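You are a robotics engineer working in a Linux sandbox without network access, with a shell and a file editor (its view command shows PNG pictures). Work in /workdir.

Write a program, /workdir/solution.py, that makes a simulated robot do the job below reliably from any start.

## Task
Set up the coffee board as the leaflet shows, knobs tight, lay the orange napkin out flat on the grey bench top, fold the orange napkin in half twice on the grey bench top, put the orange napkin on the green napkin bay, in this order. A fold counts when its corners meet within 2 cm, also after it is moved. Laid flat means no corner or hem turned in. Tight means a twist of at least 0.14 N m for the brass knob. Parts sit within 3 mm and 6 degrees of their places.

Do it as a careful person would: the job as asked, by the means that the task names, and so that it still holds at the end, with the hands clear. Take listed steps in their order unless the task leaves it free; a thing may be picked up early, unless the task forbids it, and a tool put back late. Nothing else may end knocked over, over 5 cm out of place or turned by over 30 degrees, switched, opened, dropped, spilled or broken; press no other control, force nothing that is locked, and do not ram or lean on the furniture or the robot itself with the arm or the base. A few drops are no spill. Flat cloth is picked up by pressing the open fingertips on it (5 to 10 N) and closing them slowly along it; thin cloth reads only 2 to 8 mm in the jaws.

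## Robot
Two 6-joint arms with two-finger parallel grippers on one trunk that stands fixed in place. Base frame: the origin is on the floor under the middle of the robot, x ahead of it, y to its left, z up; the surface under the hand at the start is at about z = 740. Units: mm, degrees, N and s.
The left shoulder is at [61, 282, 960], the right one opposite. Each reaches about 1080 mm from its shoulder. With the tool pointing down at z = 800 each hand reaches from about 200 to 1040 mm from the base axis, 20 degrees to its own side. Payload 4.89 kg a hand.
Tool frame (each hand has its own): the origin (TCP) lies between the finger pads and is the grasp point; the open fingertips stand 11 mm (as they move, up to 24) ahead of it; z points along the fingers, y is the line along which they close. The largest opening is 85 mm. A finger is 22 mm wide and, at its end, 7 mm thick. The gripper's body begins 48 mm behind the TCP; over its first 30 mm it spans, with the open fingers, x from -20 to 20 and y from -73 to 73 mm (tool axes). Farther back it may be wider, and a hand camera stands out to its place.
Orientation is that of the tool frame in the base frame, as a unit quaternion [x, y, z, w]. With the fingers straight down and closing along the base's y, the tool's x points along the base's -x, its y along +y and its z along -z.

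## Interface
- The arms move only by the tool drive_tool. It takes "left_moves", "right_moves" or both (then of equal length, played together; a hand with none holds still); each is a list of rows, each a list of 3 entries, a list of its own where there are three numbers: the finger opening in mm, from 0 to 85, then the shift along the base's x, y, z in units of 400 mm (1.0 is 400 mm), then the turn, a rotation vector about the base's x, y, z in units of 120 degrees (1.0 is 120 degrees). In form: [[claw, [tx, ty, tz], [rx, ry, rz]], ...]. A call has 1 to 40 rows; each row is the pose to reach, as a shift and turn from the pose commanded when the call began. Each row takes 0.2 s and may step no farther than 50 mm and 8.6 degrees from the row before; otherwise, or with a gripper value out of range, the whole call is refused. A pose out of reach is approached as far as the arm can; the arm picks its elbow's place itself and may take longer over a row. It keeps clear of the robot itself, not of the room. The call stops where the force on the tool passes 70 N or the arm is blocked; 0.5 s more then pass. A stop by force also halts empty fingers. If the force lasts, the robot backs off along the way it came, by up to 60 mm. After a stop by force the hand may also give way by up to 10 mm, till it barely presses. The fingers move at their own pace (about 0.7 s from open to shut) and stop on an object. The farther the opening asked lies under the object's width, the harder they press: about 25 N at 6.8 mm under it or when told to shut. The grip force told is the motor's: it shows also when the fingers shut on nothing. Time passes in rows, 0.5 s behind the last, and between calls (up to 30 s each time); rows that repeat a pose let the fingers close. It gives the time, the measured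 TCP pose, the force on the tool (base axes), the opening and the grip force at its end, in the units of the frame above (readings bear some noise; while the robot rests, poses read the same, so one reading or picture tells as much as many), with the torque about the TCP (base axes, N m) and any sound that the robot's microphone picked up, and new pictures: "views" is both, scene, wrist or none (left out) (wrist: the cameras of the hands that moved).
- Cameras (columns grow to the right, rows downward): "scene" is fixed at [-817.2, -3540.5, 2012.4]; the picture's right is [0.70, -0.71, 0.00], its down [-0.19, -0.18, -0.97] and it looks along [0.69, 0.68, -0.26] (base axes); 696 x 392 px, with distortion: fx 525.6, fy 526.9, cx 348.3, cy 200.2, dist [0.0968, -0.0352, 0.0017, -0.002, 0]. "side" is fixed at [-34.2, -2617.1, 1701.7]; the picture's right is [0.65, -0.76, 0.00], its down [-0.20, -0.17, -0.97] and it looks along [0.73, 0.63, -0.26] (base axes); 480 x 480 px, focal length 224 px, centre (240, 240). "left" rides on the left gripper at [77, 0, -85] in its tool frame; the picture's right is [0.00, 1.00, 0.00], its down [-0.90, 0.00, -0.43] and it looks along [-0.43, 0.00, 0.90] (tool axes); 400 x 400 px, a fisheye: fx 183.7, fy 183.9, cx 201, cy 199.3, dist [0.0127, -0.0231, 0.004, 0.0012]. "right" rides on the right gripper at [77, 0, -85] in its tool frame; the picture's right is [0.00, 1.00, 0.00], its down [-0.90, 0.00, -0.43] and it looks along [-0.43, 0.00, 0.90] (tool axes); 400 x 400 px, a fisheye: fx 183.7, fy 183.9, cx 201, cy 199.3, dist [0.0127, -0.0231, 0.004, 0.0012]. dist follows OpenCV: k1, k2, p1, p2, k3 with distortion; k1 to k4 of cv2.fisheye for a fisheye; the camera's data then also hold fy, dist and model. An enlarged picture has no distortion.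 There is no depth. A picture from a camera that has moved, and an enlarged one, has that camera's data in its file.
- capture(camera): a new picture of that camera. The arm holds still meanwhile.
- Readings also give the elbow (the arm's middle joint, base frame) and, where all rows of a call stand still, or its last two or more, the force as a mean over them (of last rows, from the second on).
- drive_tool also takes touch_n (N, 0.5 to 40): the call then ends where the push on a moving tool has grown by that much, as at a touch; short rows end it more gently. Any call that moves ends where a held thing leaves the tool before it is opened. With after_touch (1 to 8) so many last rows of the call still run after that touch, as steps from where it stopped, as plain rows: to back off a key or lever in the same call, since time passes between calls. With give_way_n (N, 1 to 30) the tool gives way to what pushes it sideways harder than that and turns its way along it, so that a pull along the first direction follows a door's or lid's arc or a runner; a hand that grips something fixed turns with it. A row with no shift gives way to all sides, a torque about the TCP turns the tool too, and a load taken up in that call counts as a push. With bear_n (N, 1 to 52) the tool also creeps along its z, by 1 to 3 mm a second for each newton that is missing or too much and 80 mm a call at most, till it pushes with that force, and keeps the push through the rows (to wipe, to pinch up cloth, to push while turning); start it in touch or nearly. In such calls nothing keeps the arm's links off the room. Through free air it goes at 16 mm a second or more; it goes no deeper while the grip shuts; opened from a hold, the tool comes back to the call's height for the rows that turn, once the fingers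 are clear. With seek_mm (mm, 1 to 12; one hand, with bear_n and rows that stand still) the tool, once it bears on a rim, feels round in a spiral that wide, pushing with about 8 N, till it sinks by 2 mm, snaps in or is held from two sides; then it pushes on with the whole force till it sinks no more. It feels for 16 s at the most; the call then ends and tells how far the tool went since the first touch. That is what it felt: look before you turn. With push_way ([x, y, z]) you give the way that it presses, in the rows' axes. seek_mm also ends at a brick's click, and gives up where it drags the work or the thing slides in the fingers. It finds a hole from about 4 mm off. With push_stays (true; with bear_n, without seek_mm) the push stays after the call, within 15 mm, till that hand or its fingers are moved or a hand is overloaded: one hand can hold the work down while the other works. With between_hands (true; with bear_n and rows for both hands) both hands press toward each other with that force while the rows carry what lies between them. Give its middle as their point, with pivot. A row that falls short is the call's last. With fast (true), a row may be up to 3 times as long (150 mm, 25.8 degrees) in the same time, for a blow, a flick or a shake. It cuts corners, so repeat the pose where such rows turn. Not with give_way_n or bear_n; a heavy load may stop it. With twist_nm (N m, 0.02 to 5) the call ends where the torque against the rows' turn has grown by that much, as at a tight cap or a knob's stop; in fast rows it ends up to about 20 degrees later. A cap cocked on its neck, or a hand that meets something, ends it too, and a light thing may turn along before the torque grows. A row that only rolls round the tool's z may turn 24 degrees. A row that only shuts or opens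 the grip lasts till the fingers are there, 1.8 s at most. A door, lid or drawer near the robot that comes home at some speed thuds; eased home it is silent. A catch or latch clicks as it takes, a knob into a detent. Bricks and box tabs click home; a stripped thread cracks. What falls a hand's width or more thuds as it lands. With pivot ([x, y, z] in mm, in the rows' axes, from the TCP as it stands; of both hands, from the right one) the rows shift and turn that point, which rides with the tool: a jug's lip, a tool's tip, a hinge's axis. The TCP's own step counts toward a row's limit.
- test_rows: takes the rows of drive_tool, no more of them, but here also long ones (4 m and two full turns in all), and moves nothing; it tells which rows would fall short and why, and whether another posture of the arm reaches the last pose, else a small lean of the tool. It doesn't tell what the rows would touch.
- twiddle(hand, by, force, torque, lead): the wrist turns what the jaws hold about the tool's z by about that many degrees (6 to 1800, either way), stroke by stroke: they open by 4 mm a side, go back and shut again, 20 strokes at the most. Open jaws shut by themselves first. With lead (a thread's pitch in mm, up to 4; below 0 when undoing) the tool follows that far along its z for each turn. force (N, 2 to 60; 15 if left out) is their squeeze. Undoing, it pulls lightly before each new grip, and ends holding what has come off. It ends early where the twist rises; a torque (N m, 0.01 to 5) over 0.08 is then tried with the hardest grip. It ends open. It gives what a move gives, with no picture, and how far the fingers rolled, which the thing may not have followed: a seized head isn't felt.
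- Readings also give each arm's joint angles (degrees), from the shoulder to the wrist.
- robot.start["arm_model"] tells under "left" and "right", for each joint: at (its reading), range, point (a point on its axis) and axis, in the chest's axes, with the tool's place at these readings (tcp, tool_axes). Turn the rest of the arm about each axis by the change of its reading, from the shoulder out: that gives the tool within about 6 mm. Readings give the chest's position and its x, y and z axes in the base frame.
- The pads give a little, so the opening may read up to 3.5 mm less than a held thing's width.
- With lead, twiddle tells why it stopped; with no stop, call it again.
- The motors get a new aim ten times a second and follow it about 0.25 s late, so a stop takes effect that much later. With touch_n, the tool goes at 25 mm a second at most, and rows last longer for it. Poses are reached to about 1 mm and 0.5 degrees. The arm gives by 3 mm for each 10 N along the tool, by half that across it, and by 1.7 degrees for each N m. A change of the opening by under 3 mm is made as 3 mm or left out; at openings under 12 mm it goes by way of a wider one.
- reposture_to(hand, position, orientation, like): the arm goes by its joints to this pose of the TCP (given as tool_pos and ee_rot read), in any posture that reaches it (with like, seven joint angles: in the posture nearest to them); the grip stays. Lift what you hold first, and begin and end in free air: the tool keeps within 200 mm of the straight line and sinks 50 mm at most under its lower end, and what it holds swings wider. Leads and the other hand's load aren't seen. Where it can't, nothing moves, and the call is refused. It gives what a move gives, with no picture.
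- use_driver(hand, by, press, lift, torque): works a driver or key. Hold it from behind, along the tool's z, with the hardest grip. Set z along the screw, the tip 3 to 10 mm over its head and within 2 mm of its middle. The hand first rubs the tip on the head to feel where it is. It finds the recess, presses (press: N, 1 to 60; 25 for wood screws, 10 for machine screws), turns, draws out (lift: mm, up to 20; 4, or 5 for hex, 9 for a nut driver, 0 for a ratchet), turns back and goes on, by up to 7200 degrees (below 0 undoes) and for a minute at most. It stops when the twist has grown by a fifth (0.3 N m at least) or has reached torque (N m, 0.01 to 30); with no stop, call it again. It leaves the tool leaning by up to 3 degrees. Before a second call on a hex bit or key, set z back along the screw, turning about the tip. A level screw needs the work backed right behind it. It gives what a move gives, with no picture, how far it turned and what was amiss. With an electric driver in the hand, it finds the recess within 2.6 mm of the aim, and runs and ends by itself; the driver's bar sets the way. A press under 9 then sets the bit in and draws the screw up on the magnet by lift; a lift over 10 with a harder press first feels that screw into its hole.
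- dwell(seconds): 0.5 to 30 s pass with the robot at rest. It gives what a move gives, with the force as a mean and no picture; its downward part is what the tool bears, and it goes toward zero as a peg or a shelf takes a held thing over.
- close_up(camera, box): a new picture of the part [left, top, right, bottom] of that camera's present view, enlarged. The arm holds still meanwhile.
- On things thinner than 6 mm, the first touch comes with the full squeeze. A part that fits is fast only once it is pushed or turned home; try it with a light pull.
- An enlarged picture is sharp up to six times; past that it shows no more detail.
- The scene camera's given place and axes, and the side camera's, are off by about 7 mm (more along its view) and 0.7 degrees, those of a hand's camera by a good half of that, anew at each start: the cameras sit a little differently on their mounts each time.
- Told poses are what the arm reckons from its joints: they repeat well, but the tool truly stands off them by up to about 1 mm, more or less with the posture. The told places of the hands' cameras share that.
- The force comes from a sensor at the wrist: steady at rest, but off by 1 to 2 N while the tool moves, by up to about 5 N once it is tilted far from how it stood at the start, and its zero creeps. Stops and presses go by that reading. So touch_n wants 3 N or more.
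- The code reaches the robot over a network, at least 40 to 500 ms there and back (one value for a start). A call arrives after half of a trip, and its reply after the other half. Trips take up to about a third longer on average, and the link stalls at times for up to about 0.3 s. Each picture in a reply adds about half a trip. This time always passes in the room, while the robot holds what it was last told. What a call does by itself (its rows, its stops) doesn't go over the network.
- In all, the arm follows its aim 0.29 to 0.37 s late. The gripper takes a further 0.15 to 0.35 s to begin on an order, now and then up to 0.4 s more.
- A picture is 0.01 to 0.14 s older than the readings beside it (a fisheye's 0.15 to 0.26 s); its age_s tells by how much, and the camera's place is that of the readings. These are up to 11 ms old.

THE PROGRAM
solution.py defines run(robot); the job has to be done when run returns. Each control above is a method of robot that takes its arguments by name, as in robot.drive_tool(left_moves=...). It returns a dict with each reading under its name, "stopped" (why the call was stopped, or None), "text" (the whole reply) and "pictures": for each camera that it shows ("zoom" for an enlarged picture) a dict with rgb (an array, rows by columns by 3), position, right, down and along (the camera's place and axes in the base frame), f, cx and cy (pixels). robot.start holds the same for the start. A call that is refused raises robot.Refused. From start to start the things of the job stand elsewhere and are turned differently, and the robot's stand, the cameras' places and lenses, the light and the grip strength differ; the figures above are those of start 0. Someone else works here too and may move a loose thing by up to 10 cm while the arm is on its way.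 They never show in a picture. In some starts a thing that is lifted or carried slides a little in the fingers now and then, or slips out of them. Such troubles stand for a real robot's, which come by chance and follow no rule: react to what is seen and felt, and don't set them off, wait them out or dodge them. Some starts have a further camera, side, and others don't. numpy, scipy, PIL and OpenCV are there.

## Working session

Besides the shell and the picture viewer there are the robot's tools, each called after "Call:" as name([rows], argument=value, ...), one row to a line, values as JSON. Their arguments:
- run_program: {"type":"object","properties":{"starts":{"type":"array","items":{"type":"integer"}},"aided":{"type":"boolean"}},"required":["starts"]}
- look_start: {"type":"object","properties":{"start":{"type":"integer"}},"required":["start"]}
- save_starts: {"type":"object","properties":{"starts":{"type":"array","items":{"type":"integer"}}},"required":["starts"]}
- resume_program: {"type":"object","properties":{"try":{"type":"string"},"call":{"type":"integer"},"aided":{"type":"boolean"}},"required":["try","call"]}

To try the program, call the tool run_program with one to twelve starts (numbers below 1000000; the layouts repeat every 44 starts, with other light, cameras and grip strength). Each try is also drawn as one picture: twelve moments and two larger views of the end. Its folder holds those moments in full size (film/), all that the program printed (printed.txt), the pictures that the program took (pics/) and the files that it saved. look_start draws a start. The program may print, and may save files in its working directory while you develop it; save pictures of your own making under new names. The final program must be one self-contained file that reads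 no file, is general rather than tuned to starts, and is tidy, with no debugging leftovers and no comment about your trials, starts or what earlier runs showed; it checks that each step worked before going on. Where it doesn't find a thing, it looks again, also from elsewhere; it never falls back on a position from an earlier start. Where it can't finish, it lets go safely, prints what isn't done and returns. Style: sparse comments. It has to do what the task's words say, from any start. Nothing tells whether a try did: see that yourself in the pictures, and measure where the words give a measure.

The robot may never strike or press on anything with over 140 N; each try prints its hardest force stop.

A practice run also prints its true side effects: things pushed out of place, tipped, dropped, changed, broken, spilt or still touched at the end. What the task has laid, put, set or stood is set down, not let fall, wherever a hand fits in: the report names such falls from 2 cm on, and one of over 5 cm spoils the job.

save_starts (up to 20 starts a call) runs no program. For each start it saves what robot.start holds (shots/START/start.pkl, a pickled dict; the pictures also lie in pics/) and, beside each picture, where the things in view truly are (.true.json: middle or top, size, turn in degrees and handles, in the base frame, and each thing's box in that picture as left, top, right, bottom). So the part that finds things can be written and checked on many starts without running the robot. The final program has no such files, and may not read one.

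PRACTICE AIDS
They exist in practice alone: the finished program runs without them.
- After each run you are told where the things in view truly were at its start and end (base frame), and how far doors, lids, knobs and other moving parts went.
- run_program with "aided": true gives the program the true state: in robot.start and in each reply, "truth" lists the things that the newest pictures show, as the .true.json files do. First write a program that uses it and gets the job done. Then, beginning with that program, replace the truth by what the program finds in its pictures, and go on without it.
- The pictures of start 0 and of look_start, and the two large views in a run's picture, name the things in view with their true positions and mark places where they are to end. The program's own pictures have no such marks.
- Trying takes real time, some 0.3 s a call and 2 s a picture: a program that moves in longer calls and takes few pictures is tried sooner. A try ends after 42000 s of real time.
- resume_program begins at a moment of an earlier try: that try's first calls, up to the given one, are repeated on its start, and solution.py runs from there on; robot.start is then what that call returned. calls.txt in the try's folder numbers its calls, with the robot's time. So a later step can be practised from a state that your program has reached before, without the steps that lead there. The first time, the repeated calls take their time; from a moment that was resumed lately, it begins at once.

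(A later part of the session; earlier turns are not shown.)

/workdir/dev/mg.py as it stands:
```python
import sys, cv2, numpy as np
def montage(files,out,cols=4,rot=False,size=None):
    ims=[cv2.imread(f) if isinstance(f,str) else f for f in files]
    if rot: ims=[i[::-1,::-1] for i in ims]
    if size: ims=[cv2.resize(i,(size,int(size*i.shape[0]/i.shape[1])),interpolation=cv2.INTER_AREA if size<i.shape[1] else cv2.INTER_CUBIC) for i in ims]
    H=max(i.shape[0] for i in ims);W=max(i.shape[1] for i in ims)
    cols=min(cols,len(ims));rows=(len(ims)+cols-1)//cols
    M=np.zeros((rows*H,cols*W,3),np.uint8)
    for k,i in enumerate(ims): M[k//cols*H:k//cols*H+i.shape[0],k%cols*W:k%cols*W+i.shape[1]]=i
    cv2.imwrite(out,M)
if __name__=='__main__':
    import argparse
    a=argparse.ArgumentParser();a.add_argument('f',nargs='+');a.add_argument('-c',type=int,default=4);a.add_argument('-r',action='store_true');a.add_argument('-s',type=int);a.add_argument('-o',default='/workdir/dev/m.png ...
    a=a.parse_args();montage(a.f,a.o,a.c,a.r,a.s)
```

```bash
cd /workdir && cat src/f_moves.py src/f_search.py src/j_job.py dev/naph.py dev/full.py
```

```text
# ---------------------------------------------------------------- moving about

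def within_reach(hand, pos, turn):
    pos = np.array(pos, float)
    for _ in range(80):
        if hand.posture(pos, frame(*turn))[0] > 4:
            break
        pos += 5 * unit(at(hand.base - pos, 0)) * (1 if norm((pos - hand.base)[:2]) > 600 else -1)
    return pos


def guarded(reply):
    if reply["stopped"]:
        raise Trouble(f"a move was stopped: {reply['stopped']}")


def way_to(scene, hand, goal, turn, opening=None, load=None):
    """Stops that lead up, across and down to the goal, no higher than the things on the way demand."""
    start, goal = hand.pos, np.asarray(goal, float)
    turn = hand.unwound(start, hand.turn, goal, (list(turn) + [0.0, 0.0])[:3])
    level = 0.0
    for s in np.linspace(0, 1, int(max(norm((goal - start)[:2]) / 15, np.abs(turn - hand.turn).max() / 10)) + 2):
        pos, lean = at(start + (goal - start) * s, 900), hand.turn + (turn - hand.turn) * s
        points = body(hand, pos, lean, max(hand.width, opening or 0))
        if load is not None:
            points = np.r_[points, load.kind.hull(Place(pos, frame(*lean)) * load.held)]
        level = max(level, 900 + scene.headroom(points, [load]))
    high = [at(start, max(level, start[2])), at(goal, max(level, goal[2]))]
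    return [(within_reach(hand, high[0], hand.turn),), (within_reach(hand, high[1], turn), turn, opening), (goal,), (None,), (None,)]


def travel(scene, hand, goal, turn, opening=None, load=None):
    guarded(hand.go(*way_to(scene, hand, goal, turn, opening, load)))


def park(scene, hand):
    """Takes a hand out of the other's way."""
    spot = np.array([430.0, 90 + hand.side * 560, 1010.0])
    if norm(hand.pos - spot) > 30:
        travel(scene, hand, spot, (0, 0), 85)


def look_over(scene, hand, spot, yaw=0.0, z=1080.0):
    """Holds the camera high over a spot, or as near to that as the arm reaches."""
    park(scene, hand.other)
    turn = (yaw, np.interp(spot[0], (600, 700), (0, 10)))
    travel(scene, hand, within_reach(hand, at(spot, z) + 60 * way(yaw), turn), turn, 85)


def calibrate(scene, hand):
    """Finds how the camera really sits on the hand, from several views of the board."""
    board = scene.one(BOARD)
    park(scene, hand.other)
    middle, views = board.place.world([93, 0, 16]), []
    for yaw, offset in ((0, (-40, 60, 290)), (75, (10, 70, 190)), (150, (-70, 30, 240)), (-75, (-30, -110, 230)),
                        (0, (20, -90, 180)), (-150, (-90, -10, 210))):
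        pos = within_reach(hand, middle + offset, (yaw, 0))
        if hand.reaches(pos, (yaw, 0), 0):
            travel(scene, hand, pos, (yaw, 0), 85)
            views.append(close_up(hand, ring(middle, 125)))
            keep('cal', views[-1])  #dev
    for start in [board.place.pos, *ring(board.place.pos, 9, 6), *ring(board.place.pos, 18, 10)]:
        place = fit(BOARD.edges, Place(start, board.place.rot), views, [8, 8, 0, 0, 0, 2], (9, 7, 5, 4, 3, 2, 1.2, 0.8, 0.5), mount=True)
        log('calibrated', hand.name, hand.mount, place.pos, place.yaw, np.array([support(BOARD.edges, place, v) for v in views]))  #dev
        if np.mean([support(BOARD.edges, place, view) for view in views]) > 0.8:
            board.place = place
            return True
        hand.mount = np.zeros(6)
    return False


def find_all(scene, kinds=COUNTS):
    """Looks from one place after another until none of these kinds is missing."""
    left, right = scene.bot.hands
    spots = [(left, (700, 300), 0), (right, (780, -120), 0), (left, (600, 560), 20), (right, (620, -150), -20),
             (left, (620, 80), -20), (right, (850, 0), 50), (right, (850, -300), -50), (left, (800, 620), 40),
             (left, (520, 300), 0), (left, (560, 720), 0), (right, (520, -50), 0)]
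    for hand, spot, yaw in spots:
        if not set(kinds) & set(scene.missing()):
            break
        look_over(scene, hand, spot, yaw)
        scene.scan(hand, kinds)
    log('missing', [k.name for k in scene.missing() if k in kinds])  #dev


def survey(scene):
    scene.bot.together(*[[(at(hand.pos, max(hand.pos[2], 1060)), None, 85)] for hand in scene.bot.hands])
    find_all(scene, [BOARD, LEAFLET])
    for hand, spots in zip(scene.bot.hands, ([(580, 200), (580, 500)], [(580, -60), (800, -120)])):
        if not any(calibrate(scene, hand) for _ in range(2)):
            raise Trouble(f"the {hand.name} camera could not be checked against the board")
        for spot in spots:
            look_over(scene, hand, spot)
            scene.scan(hand, [kind for kind in COUNTS if hand.side < 0 or kind not in (HOLDER, POST, KNOB)])
    find_all(scene)


# ---------------------------------------------------------------- finding what has fallen or been moved

def sphere(kind, middle):
    """Points that take in a thing with this middle, however it lies."""
    reach = np.hypot(norm(kind.points[:, :2]).max(), kind.height / 2) * 1.3 + 8
    return np.r_[ring(middle, reach), ring(middle + 0.6 * reach * UP, 0.8 * reach)]


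def perched(kind, middle):
    """Whether a thing with this middle must lie on top of other parts."""
    return middle[2] > BENCH + 14 + kind.height / 2 + kind.radius


def refit(kind, views, place, shift=(0, 0, 0), turn=(0, 0, 0)):
    """Fits the thing in all its freedoms, after nudging it about its middle; gives its support and place."""
    centre = Place(kind.middle(place), heading(place.axis))
    start = centre * Place(shift, Rot.from_rotvec(turn, degrees=True)) * centre.inverse() * place
    reaches = np.minimum((4, 2.5, 1.5, 1), max(kind.radius, kind.height / 2) / 5)
    place = fit(kind.edges, start, views, doubt(kind, 3, 5, 3, 5), reaches, Place(kind.middle(start), start.rot))
    singly = [fit(kind.edges, place, [view], doubt(kind, 0.5, 0.5, 0.5, 0.5), (1, 0.5)) for view in views]
    score = np.mean([support(kind.edges, own, view) for own, view in zip(singly, views)])
    for own, view in zip(singly, views) if kind.upright.mark else ():
        radius, z = kind.upright.mark
        if unit(own.local(view.eye) - z * UP)[2] * np.sign(z - 1) > 0.25:
            marked = match(view, own.world(rim(radius, z)(1e4 * UP)), 0.7)[2].mean()
            score += 0.5 / len(views) * (marked - 0.55) * (score > 0.5)
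    return score, place


def any_pose(kind, views, middle):
    """How a thing lies that has its middle near this point, and how well the views bear that out."""
    def best(pairs):
        return max(pairs, key=lambda pair: pair[0])

    corners = np.clip(views[0].lift(views[0].project(sphere(kind, middle)), BENCH), middle - 300, middle + 300)
    chart = Chart(views[0], Grid(corners.min(0) - 20, corners.max(0) + 20, 1.0))
    found, steps = [], np.r_[np.eye(3), -np.eye(3)]
    for lean in kind.upright.leans:
        region, sectors = Grid.around(middle, 18 + kind.height / 3, 1.5), range(0, 360 if lean % 180 else 1, 20)
        levels = middle[2] - kind.middle(resting(kind, lean))[2] + np.array([-10, 0, 10]) if perched(kind, middle) else [BENCH]
        pair = best(refit(kind, views, chart.search(kind, region, z, yaw + np.array([0, 6.7, 13.3]), lean=lean)[0][1])
                    for yaw in sectors for z in levels)
        for size in np.array([0.5, 0.25]) * min(kind.radius, 25):
            pair = best([pair] + [refit(kind, views, pair[1], size * step) for step in steps])
            turns = *(min(12, 700 / kind.height) * steps), (0, 180 * (lean > 0), 0), (0, 0, 90), (0, 0, -90)
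            pair = best([pair] + [refit(kind, views, pair[1], turn=turn) for turn in turns])
        found.append(pair)
    log('   poses', middle.round(), [(round(float(s), 2), round(p.lean), round(heading(p.axis))) for s, p in found], 'flipped', round(refit(kind, views, best(found)[1], turn=(0, 180, 0))[0], 2), 'colour', colouring(kind, best(found)[1], views[0]))  #dev
    return best(found)


def examine(scene, hand, kind, middle):
    """How a thing lies near this point, after a look at both its ends; None if it is not there."""
    views = [close_up(hand, sphere(kind, middle))]
    score, place = any_pose(kind, views, middle)
    keep('first', views[0], (place.pos, place.rot.as_quat(), kind.name))  #dev
    if score < 0.55 or colouring(kind, place, views[0]) < 0.25:
        return None
    middle, above, turn = kind.middle(place), hand.pos, hand.turn
    level = max(860, middle[2] + max(kind.height / 2, kind.radius) + 45)
    for yaw in (place.yaw if kind.upright is BRIDGE else heading(place.axis)) + np.array([0, 180]):
        pos = within_reach(hand, at(middle - 70 * way(yaw), level), (yaw, 0))
        pos += max(scene.headroom(body(hand, pos, (yaw, 0), 85)), 0) * UP
        travel(scene, hand, within_reach(hand, pos, (yaw, 0)), (yaw, 0), 85)
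        view = close_up(hand, sphere(kind, middle))
        views += [view] * int(view.shows(kind.hull(place)).mean() > 0.7)
    score, place = any_pose(kind, views, middle)
    [keep('end', view, (place.pos, place.rot.as_quat(), kind.name)) for view in views[1:]]  #dev
    if score > 0.55 and kind.hull(place)[:, 2].min() > BENCH - 5 and (perched(kind, middle) or not scene.inside(kind.middle(place))):
        return place
    travel(scene, hand, above, turn, 85)
    return None


def strays(scene, hand, kind, spot):
    """Points round a spot at which a fallen thing may lie: on its level, the bare bench, the napkin, the board or anything low."""
    view, grid = close_up(hand, ring(at(spot, BENCH), 205)), Grid.around(spot, 300, 2.0)
    keep('strays', view)  #dev
    points = grid.points(BENCH)
    bench = (np.abs(points - scene.centre)[..., :2] < (370, 680)).all(-1)
    whole = Chart(view, grid, bench & view.shows(points))

    def likely(chart, centre, reach, z):
        found = [pair for lean in kind.upright.leans for pair in chart.search(kind, Grid.around(centre, reach, 3.0), z, lean=lean)]
        return [kind.middle(place) for score, place in sorted(found, key=lambda pair: -pair[0]) if score > 0.2]

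    middles = likely(whole, spot, 70, spot[2] + 5)[:1] if spot[2] > BENCH + 35 else []
    free, cloth = scene.open_to(view, points), np.zeros(grid.shape, np.uint8)
    for cell in grid.cells(scene.cloth).astype(int):
        cv2.circle(cloth, cell[::-1].tolist(), 7, 1, -1)
    for seen, z, count in ((free & (cloth == 0), BENCH, 2), (free, BENCH + 4, 1),
                           (scene.open_to(view, points, scene.all(BOARD)) & ~free, BENCH + 14, 2),
                           (scene.open_to(view, points, [thing for thing in scene.things if thing.kind.height < 30]), BENCH + 4, 1)):
        most = len(middles) + count
        for rough in likely(Chart(view, grid, bench & seen), spot, 220, z)[:5]:
            for middle in likely(whole, rough, 45, z)[:1] + [rough] if len(middles) < most else ():
                if all(norm(middle - other) > 25 for other in middles) and not scene.inside(middle):
                    middles.append(middle)
                    log('   stray', middles[-1].round())  #dev
    return middles


def search(scene, kind, near):
    """The place of a thing that may stand or lie anywhere on the bench, or None."""
    known = list(scene.things)
    spots = sorted(scene.centre + dots((-190, 150), (-480, -160, 160, 480), 0), key=lambda spot: norm(spot - near))
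    for spot in [near] + spots:
        hand = scene.bot.left if spot[1] > 60 else scene.bot.right
        look_over(scene, hand, spot)
        scene.scan(hand, [kind])
        standing, scene.things = [thing.place for thing in scene.things[len(known):]], list(known)
        if standing and kind is not KNOB:
            return standing[0]
        for middle in map(kind.middle, standing) if standing else strays(scene, hand, kind.fallen, spot):
            place = examine(scene, hand, kind.fallen, middle)
            if place is not None:
                return place
    return None


def refind(scene, thing, riders=()):
    """Searches for a thing that is no longer where it was; the riders will have gone with it."""
    log('refind', thing.kind.name)  #dev
    kind, known = thing.kind.upright, scene.things
    if kind is POST:
        follow_holder(scene)
    scene.things = [other for other in known if other not in (thing, *riders)]
    try:
        place = search(scene, kind, thing.place.pos)
    finally:
        scene.things = known
    if place is None:
        raise Lost(f"the {kind.name} is not to be found on the bench")
    log(' found', kind.name, kind.middle(place), round(place.lean), round(heading(place.axis)), [(x['centre'], x['tilt']) for x in true(scene.bot, {v: k for k, v in _NM.items()}[kind.name])])  #dev
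    if place.lean < (2.5 if kind is BRIDGE else 8):
        foot = kind.middle(place) - kind.height / 2 * UP
        thing.kind, thing.place = kind, Place(at(foot, foot[2] if foot[2] > BENCH + 3 else BENCH), place.yaw)
    else:
        thing.kind, thing.place = kind if kind is POST else kind.fallen, place


def follow_holder(scene):
    """Looks whether the post holder has been moved, and with it the posts that stand in it."""
    holder, hand = scene.one(HOLDER), scene.bot.right
    before = holder.place
    posts = [post for post in scene.all(POST) if norm(before.local(post.place.pos)) < 35 and post.place.lean < 8]
    look_over(scene, hand, before.pos - [60, 0, 0])
    place = pinpoint(hand, HOLDER, before, 12, True)
    if place is None:
        refind(scene, holder, posts)
    else:
        holder.place = place
    holder.place = Place(holder.place.pos, before.yaw + wrap(holder.place.yaw - before.yaw, 180))
    for post in posts:
        post.place = holder.place * before.inverse() * post.place


# ---------------------------------------------------------------- the whole job

def clear_bench(scene):
    """Sets the post holder aside if it stands where the napkin is to lie."""
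    holder, line = scene.one(HOLDER), scene.front + 350
    follow_holder(scene)
    scene.note_cloth(picture(scene.bot.right))
    depth = np.ptp(holder.place.world(HOLDER.shell)[:, 0]) / 2
    if holder.place.pos[0] - depth < line:
        spots = [at((line + depth + 10, holder.place.pos[1] - by), BENCH) for by in range(0, 250, 50)]
        relocate(scene, holder, [Place(spot, holder.place.yaw) for spot in spots if scene.room_for(holder, spot, holder.place.yaw) > 15])


def let_go(scene):
    """Lowers whatever a hand still holds until it bears, opens the hand and takes it up."""
    for hand in scene.bot.hands:
        if hand.claw <= hand.width - 0.7 and hand.pos[2] < 1150:
            hand.go((at(hand.pos, BENCH + 30),), step=5, touch_n=5)
        hand.grip(min(hand.width + 16, 85))
        hand.go((at(hand.pos, max(hand.pos[2], 1000)),), (None, (0, 0), 85), step=20)


def tidy_up(scene):
    for holder in [holder for holder in scene.all(HOLDER) if holder.home is not None]:
        relocate(scene, holder, [holder.home])
    for hand in scene.bot.hands:
        park(scene, hand)


def carry_out(scene, job, *steps):
    """Does the steps of one part of the job; if it cannot, it says so."""
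    try:
        for step in steps:
            step(scene)
            log('DONE', step.__name__, scene.bot.now['time'])  #dev
            step is set_up_board and board_done(scene)  #dev
    except (Trouble, Lost, ValueError, IndexError, cv2.error) as reason:
        log('TROUBLE', repr(reason), '' if isinstance(reason, (Trouble, Lost)) else traceback.format_exc()[-900:])  #dev
        print(f"Not done: {job} ({reason}).")
        return False
    return True


def run(robot):
    scene = Scene(Bot(robot))
    napkin = "laying the napkin flat, folding it twice and putting it on its bay"
    if not (carry_out(scene, f"setting up the coffee board, {napkin}", survey, set_up_board)
            and carry_out(scene, napkin, clear_bench, fold_and_stow)):
        carry_out(scene, "letting go", let_go)
    if not carry_out(scene, "tidying up", tidy_up):
        carry_out(scene, "letting go", let_go)
# ---- napkin dev helpers
_S=[0]
def _nap(scene):
    t=true(scene.bot,'orange napkin')
    return (np.array(t[0]['own_corners'],float),t[0]) if t else (None,None)
def _fmt(A): return str(np.round(A).astype(int).tolist()).replace(' ','')
def sketch(scene,sheet,tag,marks=()):
    C,t=_nap(scene); v=sheet.views[-1]; r=max(110,sheet.size.max()/2+50) if tag!='far' else 200; g=Grid.around(sheet.place.pos,r,r/150)
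    im=v.sample(v.project(g.points(sheet.level)))[:301,:301][::-1,::-1,::-1].astype(np.uint8).copy()
    px=lambda p:tuple(int(x) for x in 300-g.cells(p)[::-1])
    for p in sheet.outline[::3]: cv2.circle(im,px(p),0,(0,255,255),-1)
    for k,a in zip(*sheet.tips()): cv2.putText(im,str(int(a)),px(sheet.outline[k]),0,.4,(0,0,0))
    for p in marks: cv2.circle(im,px(p),5,(0,255,0),2)
    txt=f'{tag} sh {sheet.share:.2f} size {_fmt(sheet.size)} yaw {sheet.place.yaw:.0f} at {_fmt(sheet.place.pos[:2])} sq {_fmt(sheet.squareness())}'
    if C is not None:
        for i,p in enumerate(C):
            q=px(v.lift(v.project(p),sheet.level)); cv2.circle(im,q,2,(255,0,0),-1); cv2.putText(im,f'{i}:{int(p[2]-740)}',(q[0]-8,q[1]+13),0,.4,(255,0,0))
        txt+=f" | open {t['lies_open']} "+_state(C,t)
    _S[0]+=1
    if tag not in('round','far'): log(f's{_S[0]} t{int(scene.bot.now["time"])} c{_N[0]}',txt)
    cv2.putText(im,f"{_S[0]} {tag} {t['lies_open'] if t else round(sheet.share,2)}",(2,16),0,.55,(0,0,0),2); cv2.imwrite(f's{_S[0]:02d}_{tag.split()[0]}.png',im)
    if tag not in('round','lined'):
        for w in sheet.views: keep('sheet_'+tag.split()[0],w,C)
def _state(C,t):
    d=norm(C[:,None]-C)
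    if d.max()<70: return f'SPREAD {d.max():.0f} xy {norm((C[:,None]-C)[...,:2]).max():.0f} '+_fmt(C-at(C.mean(0),740))+_fmt(C.mean(0)[:2])+f" top {t['top_z']-740:.0f}"
    s=norm(C-np.roll(C,-1,0))
    for k in (0,1):
        if max(s[k],s[k+2])<70: return 'PAIRS '+' '.join(_fmt((lambda a,b:a-b if a[2]>b[2] else b-a)(C[i],C[(i+1)%4]))+f'={s[i]:.0f}' for i in sorted((k,k+2),key=lambda i:-C[i,1]))+f" top {t['top_z']-740:.0f}"
    return f'sides {_fmt(s)} diag {d[0,2]:.0f} {d[1,3]:.0f} z {_fmt(C[:,2]-740)}'
def held(scene,tag):
    C,t=_nap(scene)
    if C is None: return
    hs=[h for h in scene.bot.hands if h.claw==0 and h.width>.7]
    rel=[_fmt(frame(*h.turn[:2]).inv().apply(C[norm(C-h.pos).argmin()]-h.pos)-tip(0)*UP)+f'#{norm(C-h.pos).argmin()}' for h in hs]
    log('  ',tag,f'c{_N[0]}',*rel,[h.width for h in hs],_state(C,t))
def judge(scene,tag,corners):
    C,t=_nap(scene)
    if C is not None: log('  ',tag,'x',_fmt(corners[:,0]-scene.front-4),'true-est',*[_fmt(C[norm(C-c)<max(25,norm(C-c).min()+.1)]-c) for c in corners])
class Capped(Exception): pass
_CAP=[1e9]; _trace0=trace
def trace(bot,name,args,reply):
    _trace0(bot,name,args,reply)
    if bot.now['time']>_CAP[0]: log('CAPPED'); raise Capped()
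def board_done(sc):
    b=sc.bot; log('BOARD DONE',b.now['time'],f'c{_N[0]}'); _CAP[0]=b.now['time']+_NAPCAP
    log('STATE',repr(dict(things=[(t.kind.name,t.place.pos.round(2).tolist(),round(float(t.place.yaw),2)) for t in sc.things],fronts=[float(sc.front)],hands=[(h.mount.round(3).tolist(),h.white.tolist()) for h in b.hands])))
_NAPCAP=1500
def corner_views(scene,sheet,bearing=135):
    h=scene.bot.left; out=way(bearing+sheet.place.yaw); c=at(sheet.outline[(sheet.outline@out).argmax()]-12*out,sheet.level+2)
    for tag,by in (('out',0),('a',-40),('b',40))[:3 if bearing==135 else 1]:
        travel(scene,h,at(c+45*way(bearing+by),sheet.level+50),(bearing+by-180,0),85); v=close_up(h,ring(c,42)); keep('corner_'+tag,v,_nap(scene)[0])
import traceback
_run=run
def run(robot):
    _CAP[0]=1700
    try: _run(robot)
    except Exception as e: log('CRASH',traceback.format_exc()[-900:] if not isinstance(e,Capped) else 'capped')
```

```bash
cd /workdir && ls runs | tail -3; grep -h "SPREAD" runs/06[2-4]*/log.txt runs/059*/log.txt | grep -E " (bay|folds 2) " | sed -E 's/^s[0-9]+ t[0-9]+ c[0-9]+ //; s/yaw.*SPREAD/SP/' | awk '{print}' | cut -c1-130 | head -80; cat dev/t34.py
```

```text
066_start122
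066_start123
066_start124
folds 2 sh 0.26 size [141,144] SP 21 xy 20 [[-3,5,1],[-5,6,1],[1,-1,1],[6,-11,5]][606,-46] top 16
bay sh 0.26 size [145,142] SP 17 xy 17 [[-5,-1,22],[-6,-4,24],[1,2,19],[9,4,26]][678,498] top 26
bay sh 0.26 size [145,140] SP 14 xy 14 [[-3,-2,9],[-3,-4,11],[-2,1,9],[9,4,10]][675,499] top 26
folds 2 sh 0.26 size [138,144] SP 9 xy 9 [[-1,5,4],[0,2,1],[0,-4,2],[1,-3,1]][599,-45] top 18
bay sh 0.26 size [140,141] SP 7 xy 6 [[-2,-4,12],[2,2,10],[2,2,10],[-2,0,9]][644,506] top 28
bay sh 0.26 size [140,141] SP 6 xy 6 [[-2,-3,12],[1,1,11],[2,1,10],[-2,1,9]][644,506] top 28
folds 2 sh 0.26 size [141,149] SP 26 xy 23 [[4,-4,2],[6,-10,1],[-3,6,3],[-7,9,12]][605,-36] top 28
bay sh 0.26 size [144,145] SP 26 xy 21 [[6,2,32],[7,8,26],[-6,-2,33],[-6,-9,40]][650,512] top 40
bay sh 0.27 size [146,145] SP 25 xy 21 [[3,4,13],[8,7,9],[-5,-3,15],[-6,-9,22]][646,516] top 26
folds 2 sh 0.26 size [139,146] SP 18 xy 18 [[5,-9,1],[-3,7,2],[-3,5,3],[0,-3,1]][603,-13] top 16
bay sh 0.25 size [141,143] SP 23 xy 23 [[12,4,11],[-10,-2,9],[-6,-4,10],[4,2,9]][646,557] top 29
bay sh 0.25 size [142,143] SP 24 xy 24 [[13,5,9],[-10,-3,9],[-7,-3,10],[4,2,9]][643,557] top 27
folds 2 sh 0.26 size [136,144] SP 28 xy 27 [[6,-16,1],[-9,6,11],[-2,5,2],[5,5,1]][606,-62] top 17
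bay sh 0.27 size [151,151] SP 38 xy 38 [[-11,-22,12],[5,0,18],[3,8,10],[3,13,9]][630,495] top 33
folds 2 sh 0.26 size [140,146] SP 19 xy 15 [[5,-6,1],[-2,6,3],[-4,6,12],[0,-4,1]][654,34] top 16
bay sh 0.26 size [141,144] SP 20 xy 17 [[8,5,9],[-4,-1,11],[-6,-6,20],[2,2,9]][706,572] top 27
bay sh 0.27 size [142,145] SP 20 xy 17 [[7,6,9],[-5,-2,11],[-5,-6,20],[2,2,9]][704,572] top 23
folds 2 sh 0.26 size [138,142] SP 16 xy 13 [[0,-5,9],[-4,6,10],[-2,4,11],[6,-4,1]][650,20] top 16
bay sh 0.24 size [140,141] SP 20 xy 18 [[3,0,21],[-7,-3,16],[-5,-4,17],[9,6,9]][691,566] top 33
bay sh 0.24 size [140,141] SP 18 xy 16 [[5,2,15],[-7,-4,13],[-5,-6,17],[6,6,9]][687,566] top 26
folds 2 sh 0.26 size [138,141] SP 8 xy 8 [[0,2,4],[-3,1,5],[0,1,1],[2,-5,2]][604,23] top 18
bay sh 0.26 size [143,138] SP 12 xy 12 [[2,2,12],[0,-1,14],[-6,-2,9],[4,2,12]][668,558] top 27
bay sh 0.26 size [143,138] SP 11 xy 11 [[1,2,12],[0,-2,13],[-6,-2,9],[4,2,12]][668,559] top 27
folds 2 sh 0.26 size [143,141] SP 14 xy 14 [[0,-3,3],[3,-7,5],[-1,3,2],[-1,6,4]][603,17] top 20
bay sh 0.26 size [141,141] SP 14 xy 14 [[3,0,15],[6,4,18],[-3,-1,14],[-5,-4,14]][648,579] top 26
bay sh 0.26 size [142,141] SP 13 xy 13 [[2,2,9],[6,4,10],[-4,-2,9],[-4,-4,9]][644,578] top 24
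folds 2 sh 0.26 size [139,141] SP 16 xy 9 [[2,0,1],[3,-2,3],[0,2,3],[-5,1,15]][608,-11] top 15
bay sh 0.26 size [144,164] SP 21 xy 18 [[4,7,13],[3,4,18],[-3,-1,13],[-3,-10,24]][641,518] top 36
folds 2 sh 0.25 size [142,136] SP 10 xy 9 [[-2,0,10],[3,0,8],[1,-4,2],[-1,5,1]][602,-47] top 26
bay sh 0.27 size [148,139] SP 16 xy 13 [[4,-1,18],[2,2,18],[3,-1,11],[-9,1,9]][637,515] top 33
bay sh 0.27 size [148,139] SP 15 xy 12 [[3,-1,17],[2,2,17],[3,-1,11],[-9,1,9]][637,515] top 33
folds 2 sh 0.26 size [140,137] SP 21 xy 10 [[0,-5,20],[-2,2,1],[-4,3,1],[5,-1,13]][704,-174] top 20
bay sh 0.27 size [145,144] SP 23 xy 13 [[6,-1,28],[-7,-1,9],[-3,-3,10],[3,6,20]][727,409] top 28
bay sh 0.27 size [145,144] SP 19 xy 13 [[6,-2,24],[-6,-2,9],[-3,-3,10],[4,6,18]][726,410] top 25
folds 2 sh 0.25 size [144,137] SP 21 xy 16 [[2,2,5],[-8,0,8],[8,2,12],[-3,-4,24]][652,-112] top 24
folds 2 sh 0.26 size [139,144] SP 10 xy 6 [[1,-1,10],[-2,4,2],[-1,-1,3],[1,-1,5]][656,-44] top 15
bay sh 0.27 size [145,142] SP 17 xy 17 [[4,0,20],[-10,-3,11],[2,0,11],[5,4,13]][677,542] top 26
bay sh 0.27 size [147,142] SP 16 xy 16 [[4,0,15],[-10,-3,11],[1,0,10],[4,4,12]][676,543] top 24
folds 2 sh 0.26 size [138,142] SP 11 xy 5 [[0,-3,1],[-2,1,11],[2,2,6],[0,0,2]][660,-148] top 15
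bay sh 0.26 size [142,140] SP 11 xy 5 [[-2,-1,9],[2,-2,19],[0,3,13],[-1,0,9]][720,365] top 20
bay sh 0.26 size [141,140] SP 11 xy 6 [[0,0,9],[0,-3,19],[0,3,12],[0,1,9]][718,365] top 20
folds 2 sh 0.26 size [138,140] SP 14 xy 7 [[-2,-2,1],[-2,-2,15],[2,4,3],[0,0,1]][606,-53] top 15
bay sh 0.24 size [141,143] SP 15 xy 8 [[2,0,9],[-1,-5,22],[-2,2,13],[2,2,9]][652,485] top 35
bay sh 0.25 size [141,142] SP 16 xy 10 [[5,1,9],[-2,-6,21],[-3,1,11],[1,3,9]][648,485] top 29
folds 2 sh 0.26 size [137,141] SP 15 xy 13 [[3,2,1],[-8,-4,3],[2,0,13],[2,0,1]][653,38] top 14
bay sh 0.26 size [141,143] SP 16 xy 16 [[-4,3,10],[5,-9,11],[3,3,22],[-5,3,9]][712,575] top 22
bay sh 0.26 size [141,143] SP 15 xy 15 [[-4,3,10],[5,-8,11],[3,3,20],[-5,3,9]][712,575] top 21
folds 2 sh 0.26 size [140,140] SP 3 xy 2 [[-1,-1,1],[0,0,2],[1,-1,3],[0,1,3]][604,-16] top 19
bay sh 0.26 size [141,141] SP 8 xy 8 [[-4,-2,9],[0,1,11],[3,1,12],[1,0,14]][631,531] top 21
bay sh 0.26 size [142,141] SP 7 xy 6 [[-4,-2,9],[0,2,10],[2,0,11],[2,0,12]][630,532] top 19
folds 2 sh 0.25 size [138,138] SP 11 xy 7 [[1,-3,1],[-2,1,11],[4,2,7],[-3,1,1]][605,-115] top 18
bay sh 0.26 size [141,140] SP 14 xy 7 [[-2,2,9],[1,-4,21],[2,3,19],[-1,-2,10]][646,430] top 22
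bay sh 0.26 size [141,138] SP 13 xy 7 [[-2,2,9],[1,-4,20],[2,3,17],[-1,-2,10]][646,430] top 22
folds 2 sh 0.25 size [138,138] SP 9 xy 9 [[4,-2,5],[-4,1,1],[-2,-1,3],[3,2,5]][605,69] top 17
bay sh 0.26 size [141,141] SP 6 xy 5 [[2,0,14],[-2,-1,9],[0,-2,11],[0,3,13]][658,609] top 20
bay sh 0.26 size [141,141] SP 8 xy 6 [[2,0,14],[-3,-2,9],[1,-2,11],[1,3,13]][658,610] top 20
folds 2 sh 0.25 size [139,140] SP 14 xy 14 [[4,6,3],[0,-2,4],[-2,-6,1],[-1,2,1]][603,-136] top 28
bay sh 0.26 size [143,142] SP 10 xy 10 [[-2,3,11],[7,-1,12],[-2,-3,9],[-2,0,10]][645,387] top 24
bay sh 0.26 size [143,142] SP 10 xy 10 [[-2,4,11],[7,-1,12],[-2,-2,9],[-3,0,10]][645,387] top 24
folds 2 sh 0.25 size [140,137] SP 9 xy 6 [[1,2,7],[-1,0,2],[-3,0,1],[3,-2,8]][661,-14] top 15
bay sh 0.26 size [142,141] SP 9 xy 4 [[0,1,16],[0,0,9],[-2,-2,9],[2,0,17]][710,543] top 21
bay sh 0.26 size [142,141] SP 6 xy 5 [[1,1,13],[0,0,9],[-2,-2,9],[2,1,13]][707,543] top 20
folds 2 sh 0.25 size [138,137] SP 6 xy 3 [[-1,1,4],[0,0,9],[1,-1,9],[1,-1,4]][655,-5] top 13
bay sh 0.26 size [141,138] SP 11 xy 9 [[-2,-2,14],[2,0,21],[4,0,21],[-4,2,14]][698,562] top 22
bay sh 0.26 size [141,138] SP 10 xy 9 [[-2,-2,13],[2,0,18],[4,0,19],[-4,1,14]][698,563] top 21
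folds 2 sh 0.25 size [140,138] SP 16 xy 11 [[0,-7,1],[2,1,1],[1,4,3],[-4,2,14]][605,13] top 19
bay sh 0.26 size [141,139] SP 16 xy 11 [[7,-1,19],[2,4,12],[-4,2,18],[-4,-4,25]][660,564] top 27
bay sh 0.26 size [141,139] SP 20 xy 18 [[12,-2,9],[-2,4,9],[-5,2,9],[-6,-4,17]][659,566] top 21
folds 2 sh 0.25 size [139,137] SP 5 xy 5 [[-2,0,1],[3,-2,1],[-2,0,1],[0,2,2]][605,28] top 20
bay sh 0.27 size [143,142] SP 7 xy 6 [[2,0,11],[0,2,9],[-4,-2,9],[2,0,12]][661,542] top 23
bay sh 0.27 size [143,143] SP 6 xy 6 [[2,0,10],[0,3,9],[-4,-2,9],[2,-1,11]][661,542] top 23
folds 2 sh 0.26 size [140,139] SP 12 xy 9 [[0,-6,10],[0,0,0],[0,3,11],[0,3,10]][600,23] top 23
bay sh 0.27 size [145,140] SP 16 xy 15 [[7,0,13],[-8,0,9],[1,-2,14],[1,0,13]][650,568] top 34
bay sh 0.27 size [146,140] SP 16 xy 15 [[7,0,13],[-8,0,9],[1,-2,13],[1,0,13]][650,568] top 34
folds 2 sh 0.26 size [140,151] SP 22 xy 22 [[0,5,4],[-4,11,1],[4,-9,1],[2,-7,1]][656,-103] top 16
bay sh 0.26 size [141,142] SP 11 xy 7 [[2,1,18],[-4,-2,9],[2,1,10],[-2,1,9]][692,440] top 24
bay sh 0.26 size [141,142] SP 8 xy 7 [[2,-1,15],[-4,-1,9],[3,1,10],[-1,1,9]][690,442] top 22
folds 2 sh 0.26 size [138,141] SP 13 xy 9 [[2,-2,4],[-5,3,11],[3,0,1],[-1,0,2]][603,-5] top 18
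bay sh 0.27 size [148,141] SP 16 xy 10 [[4,3,14],[1,-5,21],[-5,3,9],[-1,0,10]][643,554] top 28
bay sh 0.27 size [148,141] SP 15 xy 9 [[4,2,14],[1,-4,21],[-5,2,9],[-1,0,10]][643,554] top 28
exec(open('/workdir/dev/lib.py').read())
LINE=float(sys.argv[1]); ims=[]
for d in sorted(glob.glob('/workdir/runs/'+(sys.argv[2] if len(sys.argv)>2 else '06[34]*'))):
    for v in views(d,'corner_out'):
        C=v.extra; bearing=heading(v.tool[1].apply([1,0,0])); c=at(v.tool[0]-33*way(bearing),v.tool[0][2]-50)
        g=gape(v,c,bearing); cloth,top,tips=gape.last
        G=Grid.around(c,60,.25); P=G.points(c[2]); im=v.sample(v.project(P))[...,::-1].astype(np.uint8).copy()
        for m,col in ((cloth,(255,255,0)),(top,(255,255,255))): cv2.drawContours(im,cv2.findContours(m.astype(np.uint8),0,1)[0],-1,col,1)
        for p in tips: cv2.circle(im,tuple(G.cells(p).astype(int)[::-1].tolist()),5,(255,0,0),2)
        if C is not None:
            for p in v.lift(v.project(C),c[2]): cv2.circle(im,tuple(G.cells(p).astype(int)[::-1].tolist()),3,(0,255,0),-1)
        t=norm(C[:,None]-C).max() if C is not None else -1
        im=im[::-1,::-1][40:360,80:400].copy(); cv2.putText(im,d[-3:]+f' true {t:.0f} est {g:.0f}',(2,20),0,.7,(255,255,0),2); ims.append(im); print(f'{t:.0f}/{g:.0f}',end=' ')
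show(ims,6,size=300)
```

```bash
cd /workdir && for d in runs/064*; do echo $d; grep -E " (folds 1|folds 2|bay) |  far |placed|  free" $d/log.txt | grep -v "^  bay" | sed -E 's/^s[0-9]+ t[0-9]+ c[0-9]+ //; s/yaw.*open [0-9.]+//; s/ sh [0-9.]+//' | grep -E "folds|far|bay" | cut -c1-150; done
```

```text
runs/064_start100
   far x [174,175] true-est [[6,-4,-1]] [[8,-4,0]]
folds 1 size [138,276]  PAIRS [2,1,4]=5 [-3,0,0]=3 top 12
   far x [180,175] true-est [[2,-2,-1],[1,1,-1]] [[7,133,-7]]
folds 2 size [138,142]  SPREAD 11 xy 5 [[0,-3,1],[-2,1,11],[2,2,6],[0,0,2]][660,-148] top 15
bay size [142,140]  SPREAD 11 xy 5 [[-2,-1,9],[2,-2,19],[0,3,13],[-1,0,9]][720,365] top 20
bay size [141,140]  SPREAD 11 xy 6 [[0,0,9],[0,-3,19],[0,3,12],[0,1,9]][718,365] top 20
runs/064_start101
runs/064_start102
   far x [177,175] true-est [[3,3,0]] [[6,-4,0]]
folds 1 size [138,278]  PAIRS [4,-3,1]=5 [-1,1,0]=1 top 11
   far x [177,177] true-est [[2,-1,-1],[3,0,-1]] [[2,134,-1]]
folds 2 size [138,140]  SPREAD 14 xy 7 [[-2,-2,1],[-2,-2,15],[2,4,3],[0,0,1]][606,-53] top 15
bay size [141,143]  SPREAD 15 xy 8 [[2,0,9],[-1,-5,22],[-2,2,13],[2,2,9]][652,485] top 35
bay size [141,142]  SPREAD 16 xy 10 [[5,1,9],[-2,-6,21],[-3,1,11],[1,3,9]][648,485] top 29
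runs/064_start103
   far x [181,178] true-est [[2,1,-1]] [[3,-4,0]]
folds 1 size [137,278]  PAIRS [-4,-12,10]=16 [2,-3,0]=4 top 15
   far x [177,168] true-est [[2,1,0],[1,-1,0]] [[10,133,0]]
folds 2 size [137,141]  SPREAD 15 xy 13 [[3,2,1],[-8,-4,3],[2,0,13],[2,0,1]][653,38] top 14
bay size [141,143]  SPREAD 16 xy 16 [[-4,3,10],[5,-9,11],[3,3,22],[-5,3,9]][712,575] top 22
bay size [141,143]  SPREAD 15 xy 15 [[-4,3,10],[5,-8,11],[3,3,20],[-5,3,9]][712,575] top 21
runs/064_start104
runs/064_start105
   far x [180,182] true-est [[2,1,0]] [[5,-4,1]]
folds 1 size [136,277]  PAIRS [1,-3,1]=3 [0,-1,1]=1 top 11
   far x [176,176] true-est [[1,1,-3],[2,2,-2]] [[1,132,-7]]
folds 2 size [140,140]  SPREAD 3 xy 2 [[-1,-1,1],[0,0,2],[1,-1,3],[0,1,3]][604,-16] top 19
bay size [141,141]  SPREAD 8 xy 8 [[-4,-2,9],[0,1,11],[3,1,12],[1,0,14]][631,531] top 21
bay size [142,141]  SPREAD 7 xy 6 [[-4,-2,9],[0,2,10],[2,0,11],[2,0,12]][630,532] top 19
runs/064_start106
   far x [176,178] true-est [[5,2,0]] [[3,-2,0]]
folds 1 size [138,276]  PAIRS [0,4,5]=6 [-5,-4,0]=6 top 11
   far x [177,179] true-est [[4,1,0],[-1,4,0]] [[2,133,0]]
folds 2 size [138,138]  SPREAD 11 xy 7 [[1,-3,1],[-2,1,11],[4,2,7],[-3,1,1]][605,-115] top 18
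bay size [141,140]  SPREAD 14 xy 7 [[-2,2,9],[1,-4,21],[2,3,19],[-1,-2,10]][646,430] top 22
bay size [141,138]  SPREAD 13 xy 7 [[-2,2,9],[1,-4,20],[2,3,17],[-1,-2,10]][646,430] top 22
runs/064_start95
   far x [180,177] true-est [[2,1,1]] [[6,-4,-1]]
folds 1 size [139,278]  PAIRS [-8,5,1]=9 [-5,1,19]=20 top 20
   far x [173,179] true-est [[2,1,-10],[1,-2,7]] [[-5,130,17]]
folds 2 size [138,138]  SPREAD 9 xy 9 [[4,-2,5],[-4,1,1],[-2,-1,3],[3,2,5]][605,69] top 17
bay size [141,141]  SPREAD 6 xy 5 [[2,0,14],[-2,-1,9],[0,-2,11],[0,3,13]][658,609] top 20
bay size [141,141]  SPREAD 8 xy 6 [[2,0,14],[-3,-2,9],[1,-2,11],[1,3,13]][658,610] top 20
runs/064_start96
   far x [183,182] true-est [[3,2,2]] [[5,-1,0]]
folds 1 size [136,277]  PAIRS [-8,0,0]=8 [8,-1,1]=8 top 15
   far x [174,174] true-est [[1,-7,-1],[2,2,1]] [[1,127,-12]]
folds 2 size [139,140]  SPREAD 14 xy 14 [[4,6,3],[0,-2,4],[-2,-6,1],[-1,2,1]][603,-136] top 28
bay size [143,142]  SPREAD 10 xy 10 [[-2,3,11],[7,-1,12],[-2,-3,9],[-2,0,10]][645,387] top 24
bay size [143,142]  SPREAD 10 xy 10 [[-2,4,11],[7,-1,12],[-2,-2,9],[-3,0,10]][645,387] top 24
runs/064_start97
   far x [180,178] true-est [[2,3,0]] [[3,-3,2]]
folds 1 size [138,276]  PAIRS [5,-6,0]=8 [-1,-3,1]=3 top 14
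   far x [182,180] true-est [[1,1,2],[0,2,1]] [[3,133,3]]
folds 2 size [140,137]  SPREAD 9 xy 6 [[1,2,7],[-1,0,2],[-3,0,1],[3,-2,8]][661,-14] top 15
bay size [142,141]  SPREAD 9 xy 4 [[0,1,16],[0,0,9],[-2,-2,9],[2,0,17]][710,543] top 21
bay size [142,141]  SPREAD 6 xy 5 [[1,1,13],[0,0,9],[-2,-2,9],[2,1,13]][707,543] top 20
runs/064_start98
   far x [179,185] true-est [[2,4,0]] [[3,-1,5]]
folds 1 size [138,276]  PAIRS [-6,9,0]=11 [2,2,0]=3 top 14
   far x [179,178] true-est [[0,2,1],[2,0,2]] [[3,133,6]]
folds 2 size [138,137]  SPREAD 6 xy 3 [[-1,1,4],[0,0,9],[1,-1,9],[1,-1,4]][655,-5] top 13
bay size [141,138]  SPREAD 11 xy 9 [[-2,-2,14],[2,0,21],[4,0,21],[-4,2,14]][698,562] top 22
bay size [141,138]  SPREAD 10 xy 9 [[-2,-2,13],[2,0,18],[4,0,19],[-4,1,14]][698,563] top 21
runs/064_start99
   far x [177,175] true-est [[1,3,0]] [[4,-2,0]]
folds 1 size [138,275]  PAIRS [4,-4,8]=10 [7,-4,0]=8 top 15
   far x [177,177] true-est [[0,-5,0],[2,2,0]] [[0,124,-10]]
folds 2 size [140,138]  SPREAD 16 xy 11 [[0,-7,1],[2,1,1],[1,4,3],[-4,2,14]][605,13] top 19
bay size [141,139]  SPREAD 16 xy 11 [[7,-1,19],[2,4,12],[-4,2,18],[-4,-4,25]][660,564] top 27
bay size [141,139]  SPREAD 20 xy 18 [[12,-2,9],[-2,4,9],[-5,2,9],[-6,-4,17]][659,566] top 21
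```

```bash
cd /workdir && sed -n '570,640p' runs/066_start119/calls.txt | cut -c1-170; ls runs/066_start119/pics | tail -30 | tr '\n' ' '; cat dev/pv.py
```

```text
570 1407.5 s drive_tool
571 1409.3 s drive_tool
572 1415.7 s drive_tool
573 1418.1 s drive_tool
574 1418.2 s close_up
575 1421.1 s drive_tool
576 1422.7 s drive_tool
577 1424.5 s drive_tool
578 1426.0 s drive_tool
579 1429.8 s drive_tool
580 1431.5 s drive_tool
581 1433.3 s drive_tool
582 1434.9 s drive_tool
583 1437.7 s drive_tool
584 1437.8 s close_up
585 1439.5 s drive_tool
586 1442.4 s drive_tool
587 1444.0 s drive_tool
588 1445.8 s drive_tool
589 1450.4 s drive_tool
590 1450.5 s close_up
591 1450.7 s close_up
592 1452.8 s drive_tool
593 1452.9 s close_up
594 1453.1 s close_up
595 1455.5 s drive_tool
596 1455.6 s close_up
597 1455.8 s close_up
598 1459.0 s drive_tool
599 1459.1 s close_up
600 1459.3 s close_up
601 1464.6 s drive_tool
602 1468.2 s drive_tool
603 1469.8 s drive_tool
604 1480.6 s drive_tool
605 1482.0 s drive_tool
606 1483.6 s drive_tool
607 1485.4 s drive_tool
608 1487.0 s drive_tool
609 1489.8 s drive_tool
610 1494.1 s drive_tool
611 1494.2 s close_up
612 1494.4 s close_up
613 1496.5 s drive_tool
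614 1496.6 s close_up
615 1496.8 s close_up
616 1499.2 s drive_tool
617 1499.3 s close_up
618 1499.5 s close_up
619 1502.7 s drive_tool
620 1502.8 s close_up
621 1503.0 s close_up
622 1506.1 s drive_tool
623 1508.4 s drive_tool
624 1514.0 s drive_tool
625 1515.4 s drive_tool
626 1517.0 s drive_tool
627 1518.8 s drive_tool
628 1520.6 s drive_tool
629 1522.7 s drive_tool
630 1525.3 s drive_tool
631 1532.3 s drive_tool
632 1534.1 s drive_tool
633 1537.4 s drive_tool
634 1537.5 s close_up
635 1537.7 s close_up
636 1541.2 s drive_tool
637 1545.0 s drive_tool
638 1546.9 s drive_tool
639 1550.5 s drive_tool
640 1551.5 s drive_tool
689_zoom.json 689_zoom.png 702_zoom.json 702_zoom.png 703_zoom.json 703_zoom.png 705_zoom.json 705_zoom.png 706_zoom.json 706_zoom.png 708_zoom.json 708_zoom.png 709_zoom.json 709_zoom.png 711_zoom.json 711_zoom.png 712_zoom.json 712_zoom.png 714_zoom.json 714_zoom.png 715_zoom.json 715_zoom.png 717_zoom.json 717_zoom.png 718_zoom.json 718_zoom.png 730_zoom.json 730_zoom.png 731_zoom.json 731_zoom.png # usage: pv.py run from to [step] : montage of the program's pictures with call numbers
import sys,glob,cv2,json,os
sys.path.append('/workdir/dev')
from mg import montage
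d,a,b=sys.argv[1],int(sys.argv[2]),int(sys.argv[3]); st=int(sys.argv[4]) if len(sys.argv)>4 else 1; sz=int(sys.argv[5]) if len(sys.argv)>5 else 260
fs=sorted([f for f in glob.glob(d+'/pics/*.png') if a<=int(os.path.basename(f).split('_')[0])<=b],key=lambda f:int(os.path.basename(f).split('_')[0]))[::st]
ims=[]
for f in fs:
    im=cv2.resize(cv2.imread(f)[::-1,::-1],(sz,sz),interpolation=cv2.INTER_AREA).copy()
    j=json.load(open(f[:-3]+'json')); p=[int(x) for x in j.get('position',[0,0,0])]
    cv2.putText(im,os.path.basename(f)[:4]+str(p),(2,12),0,0.42,(255,0,0),1); ims.append(im)
montage(ims,'/workdir/dev/m.png',max(1,1560//sz))
```

```bash
cd /workdir && python3 dev/pv.py runs/066_start119 574 636 1 260
```

```text
(no output)
```

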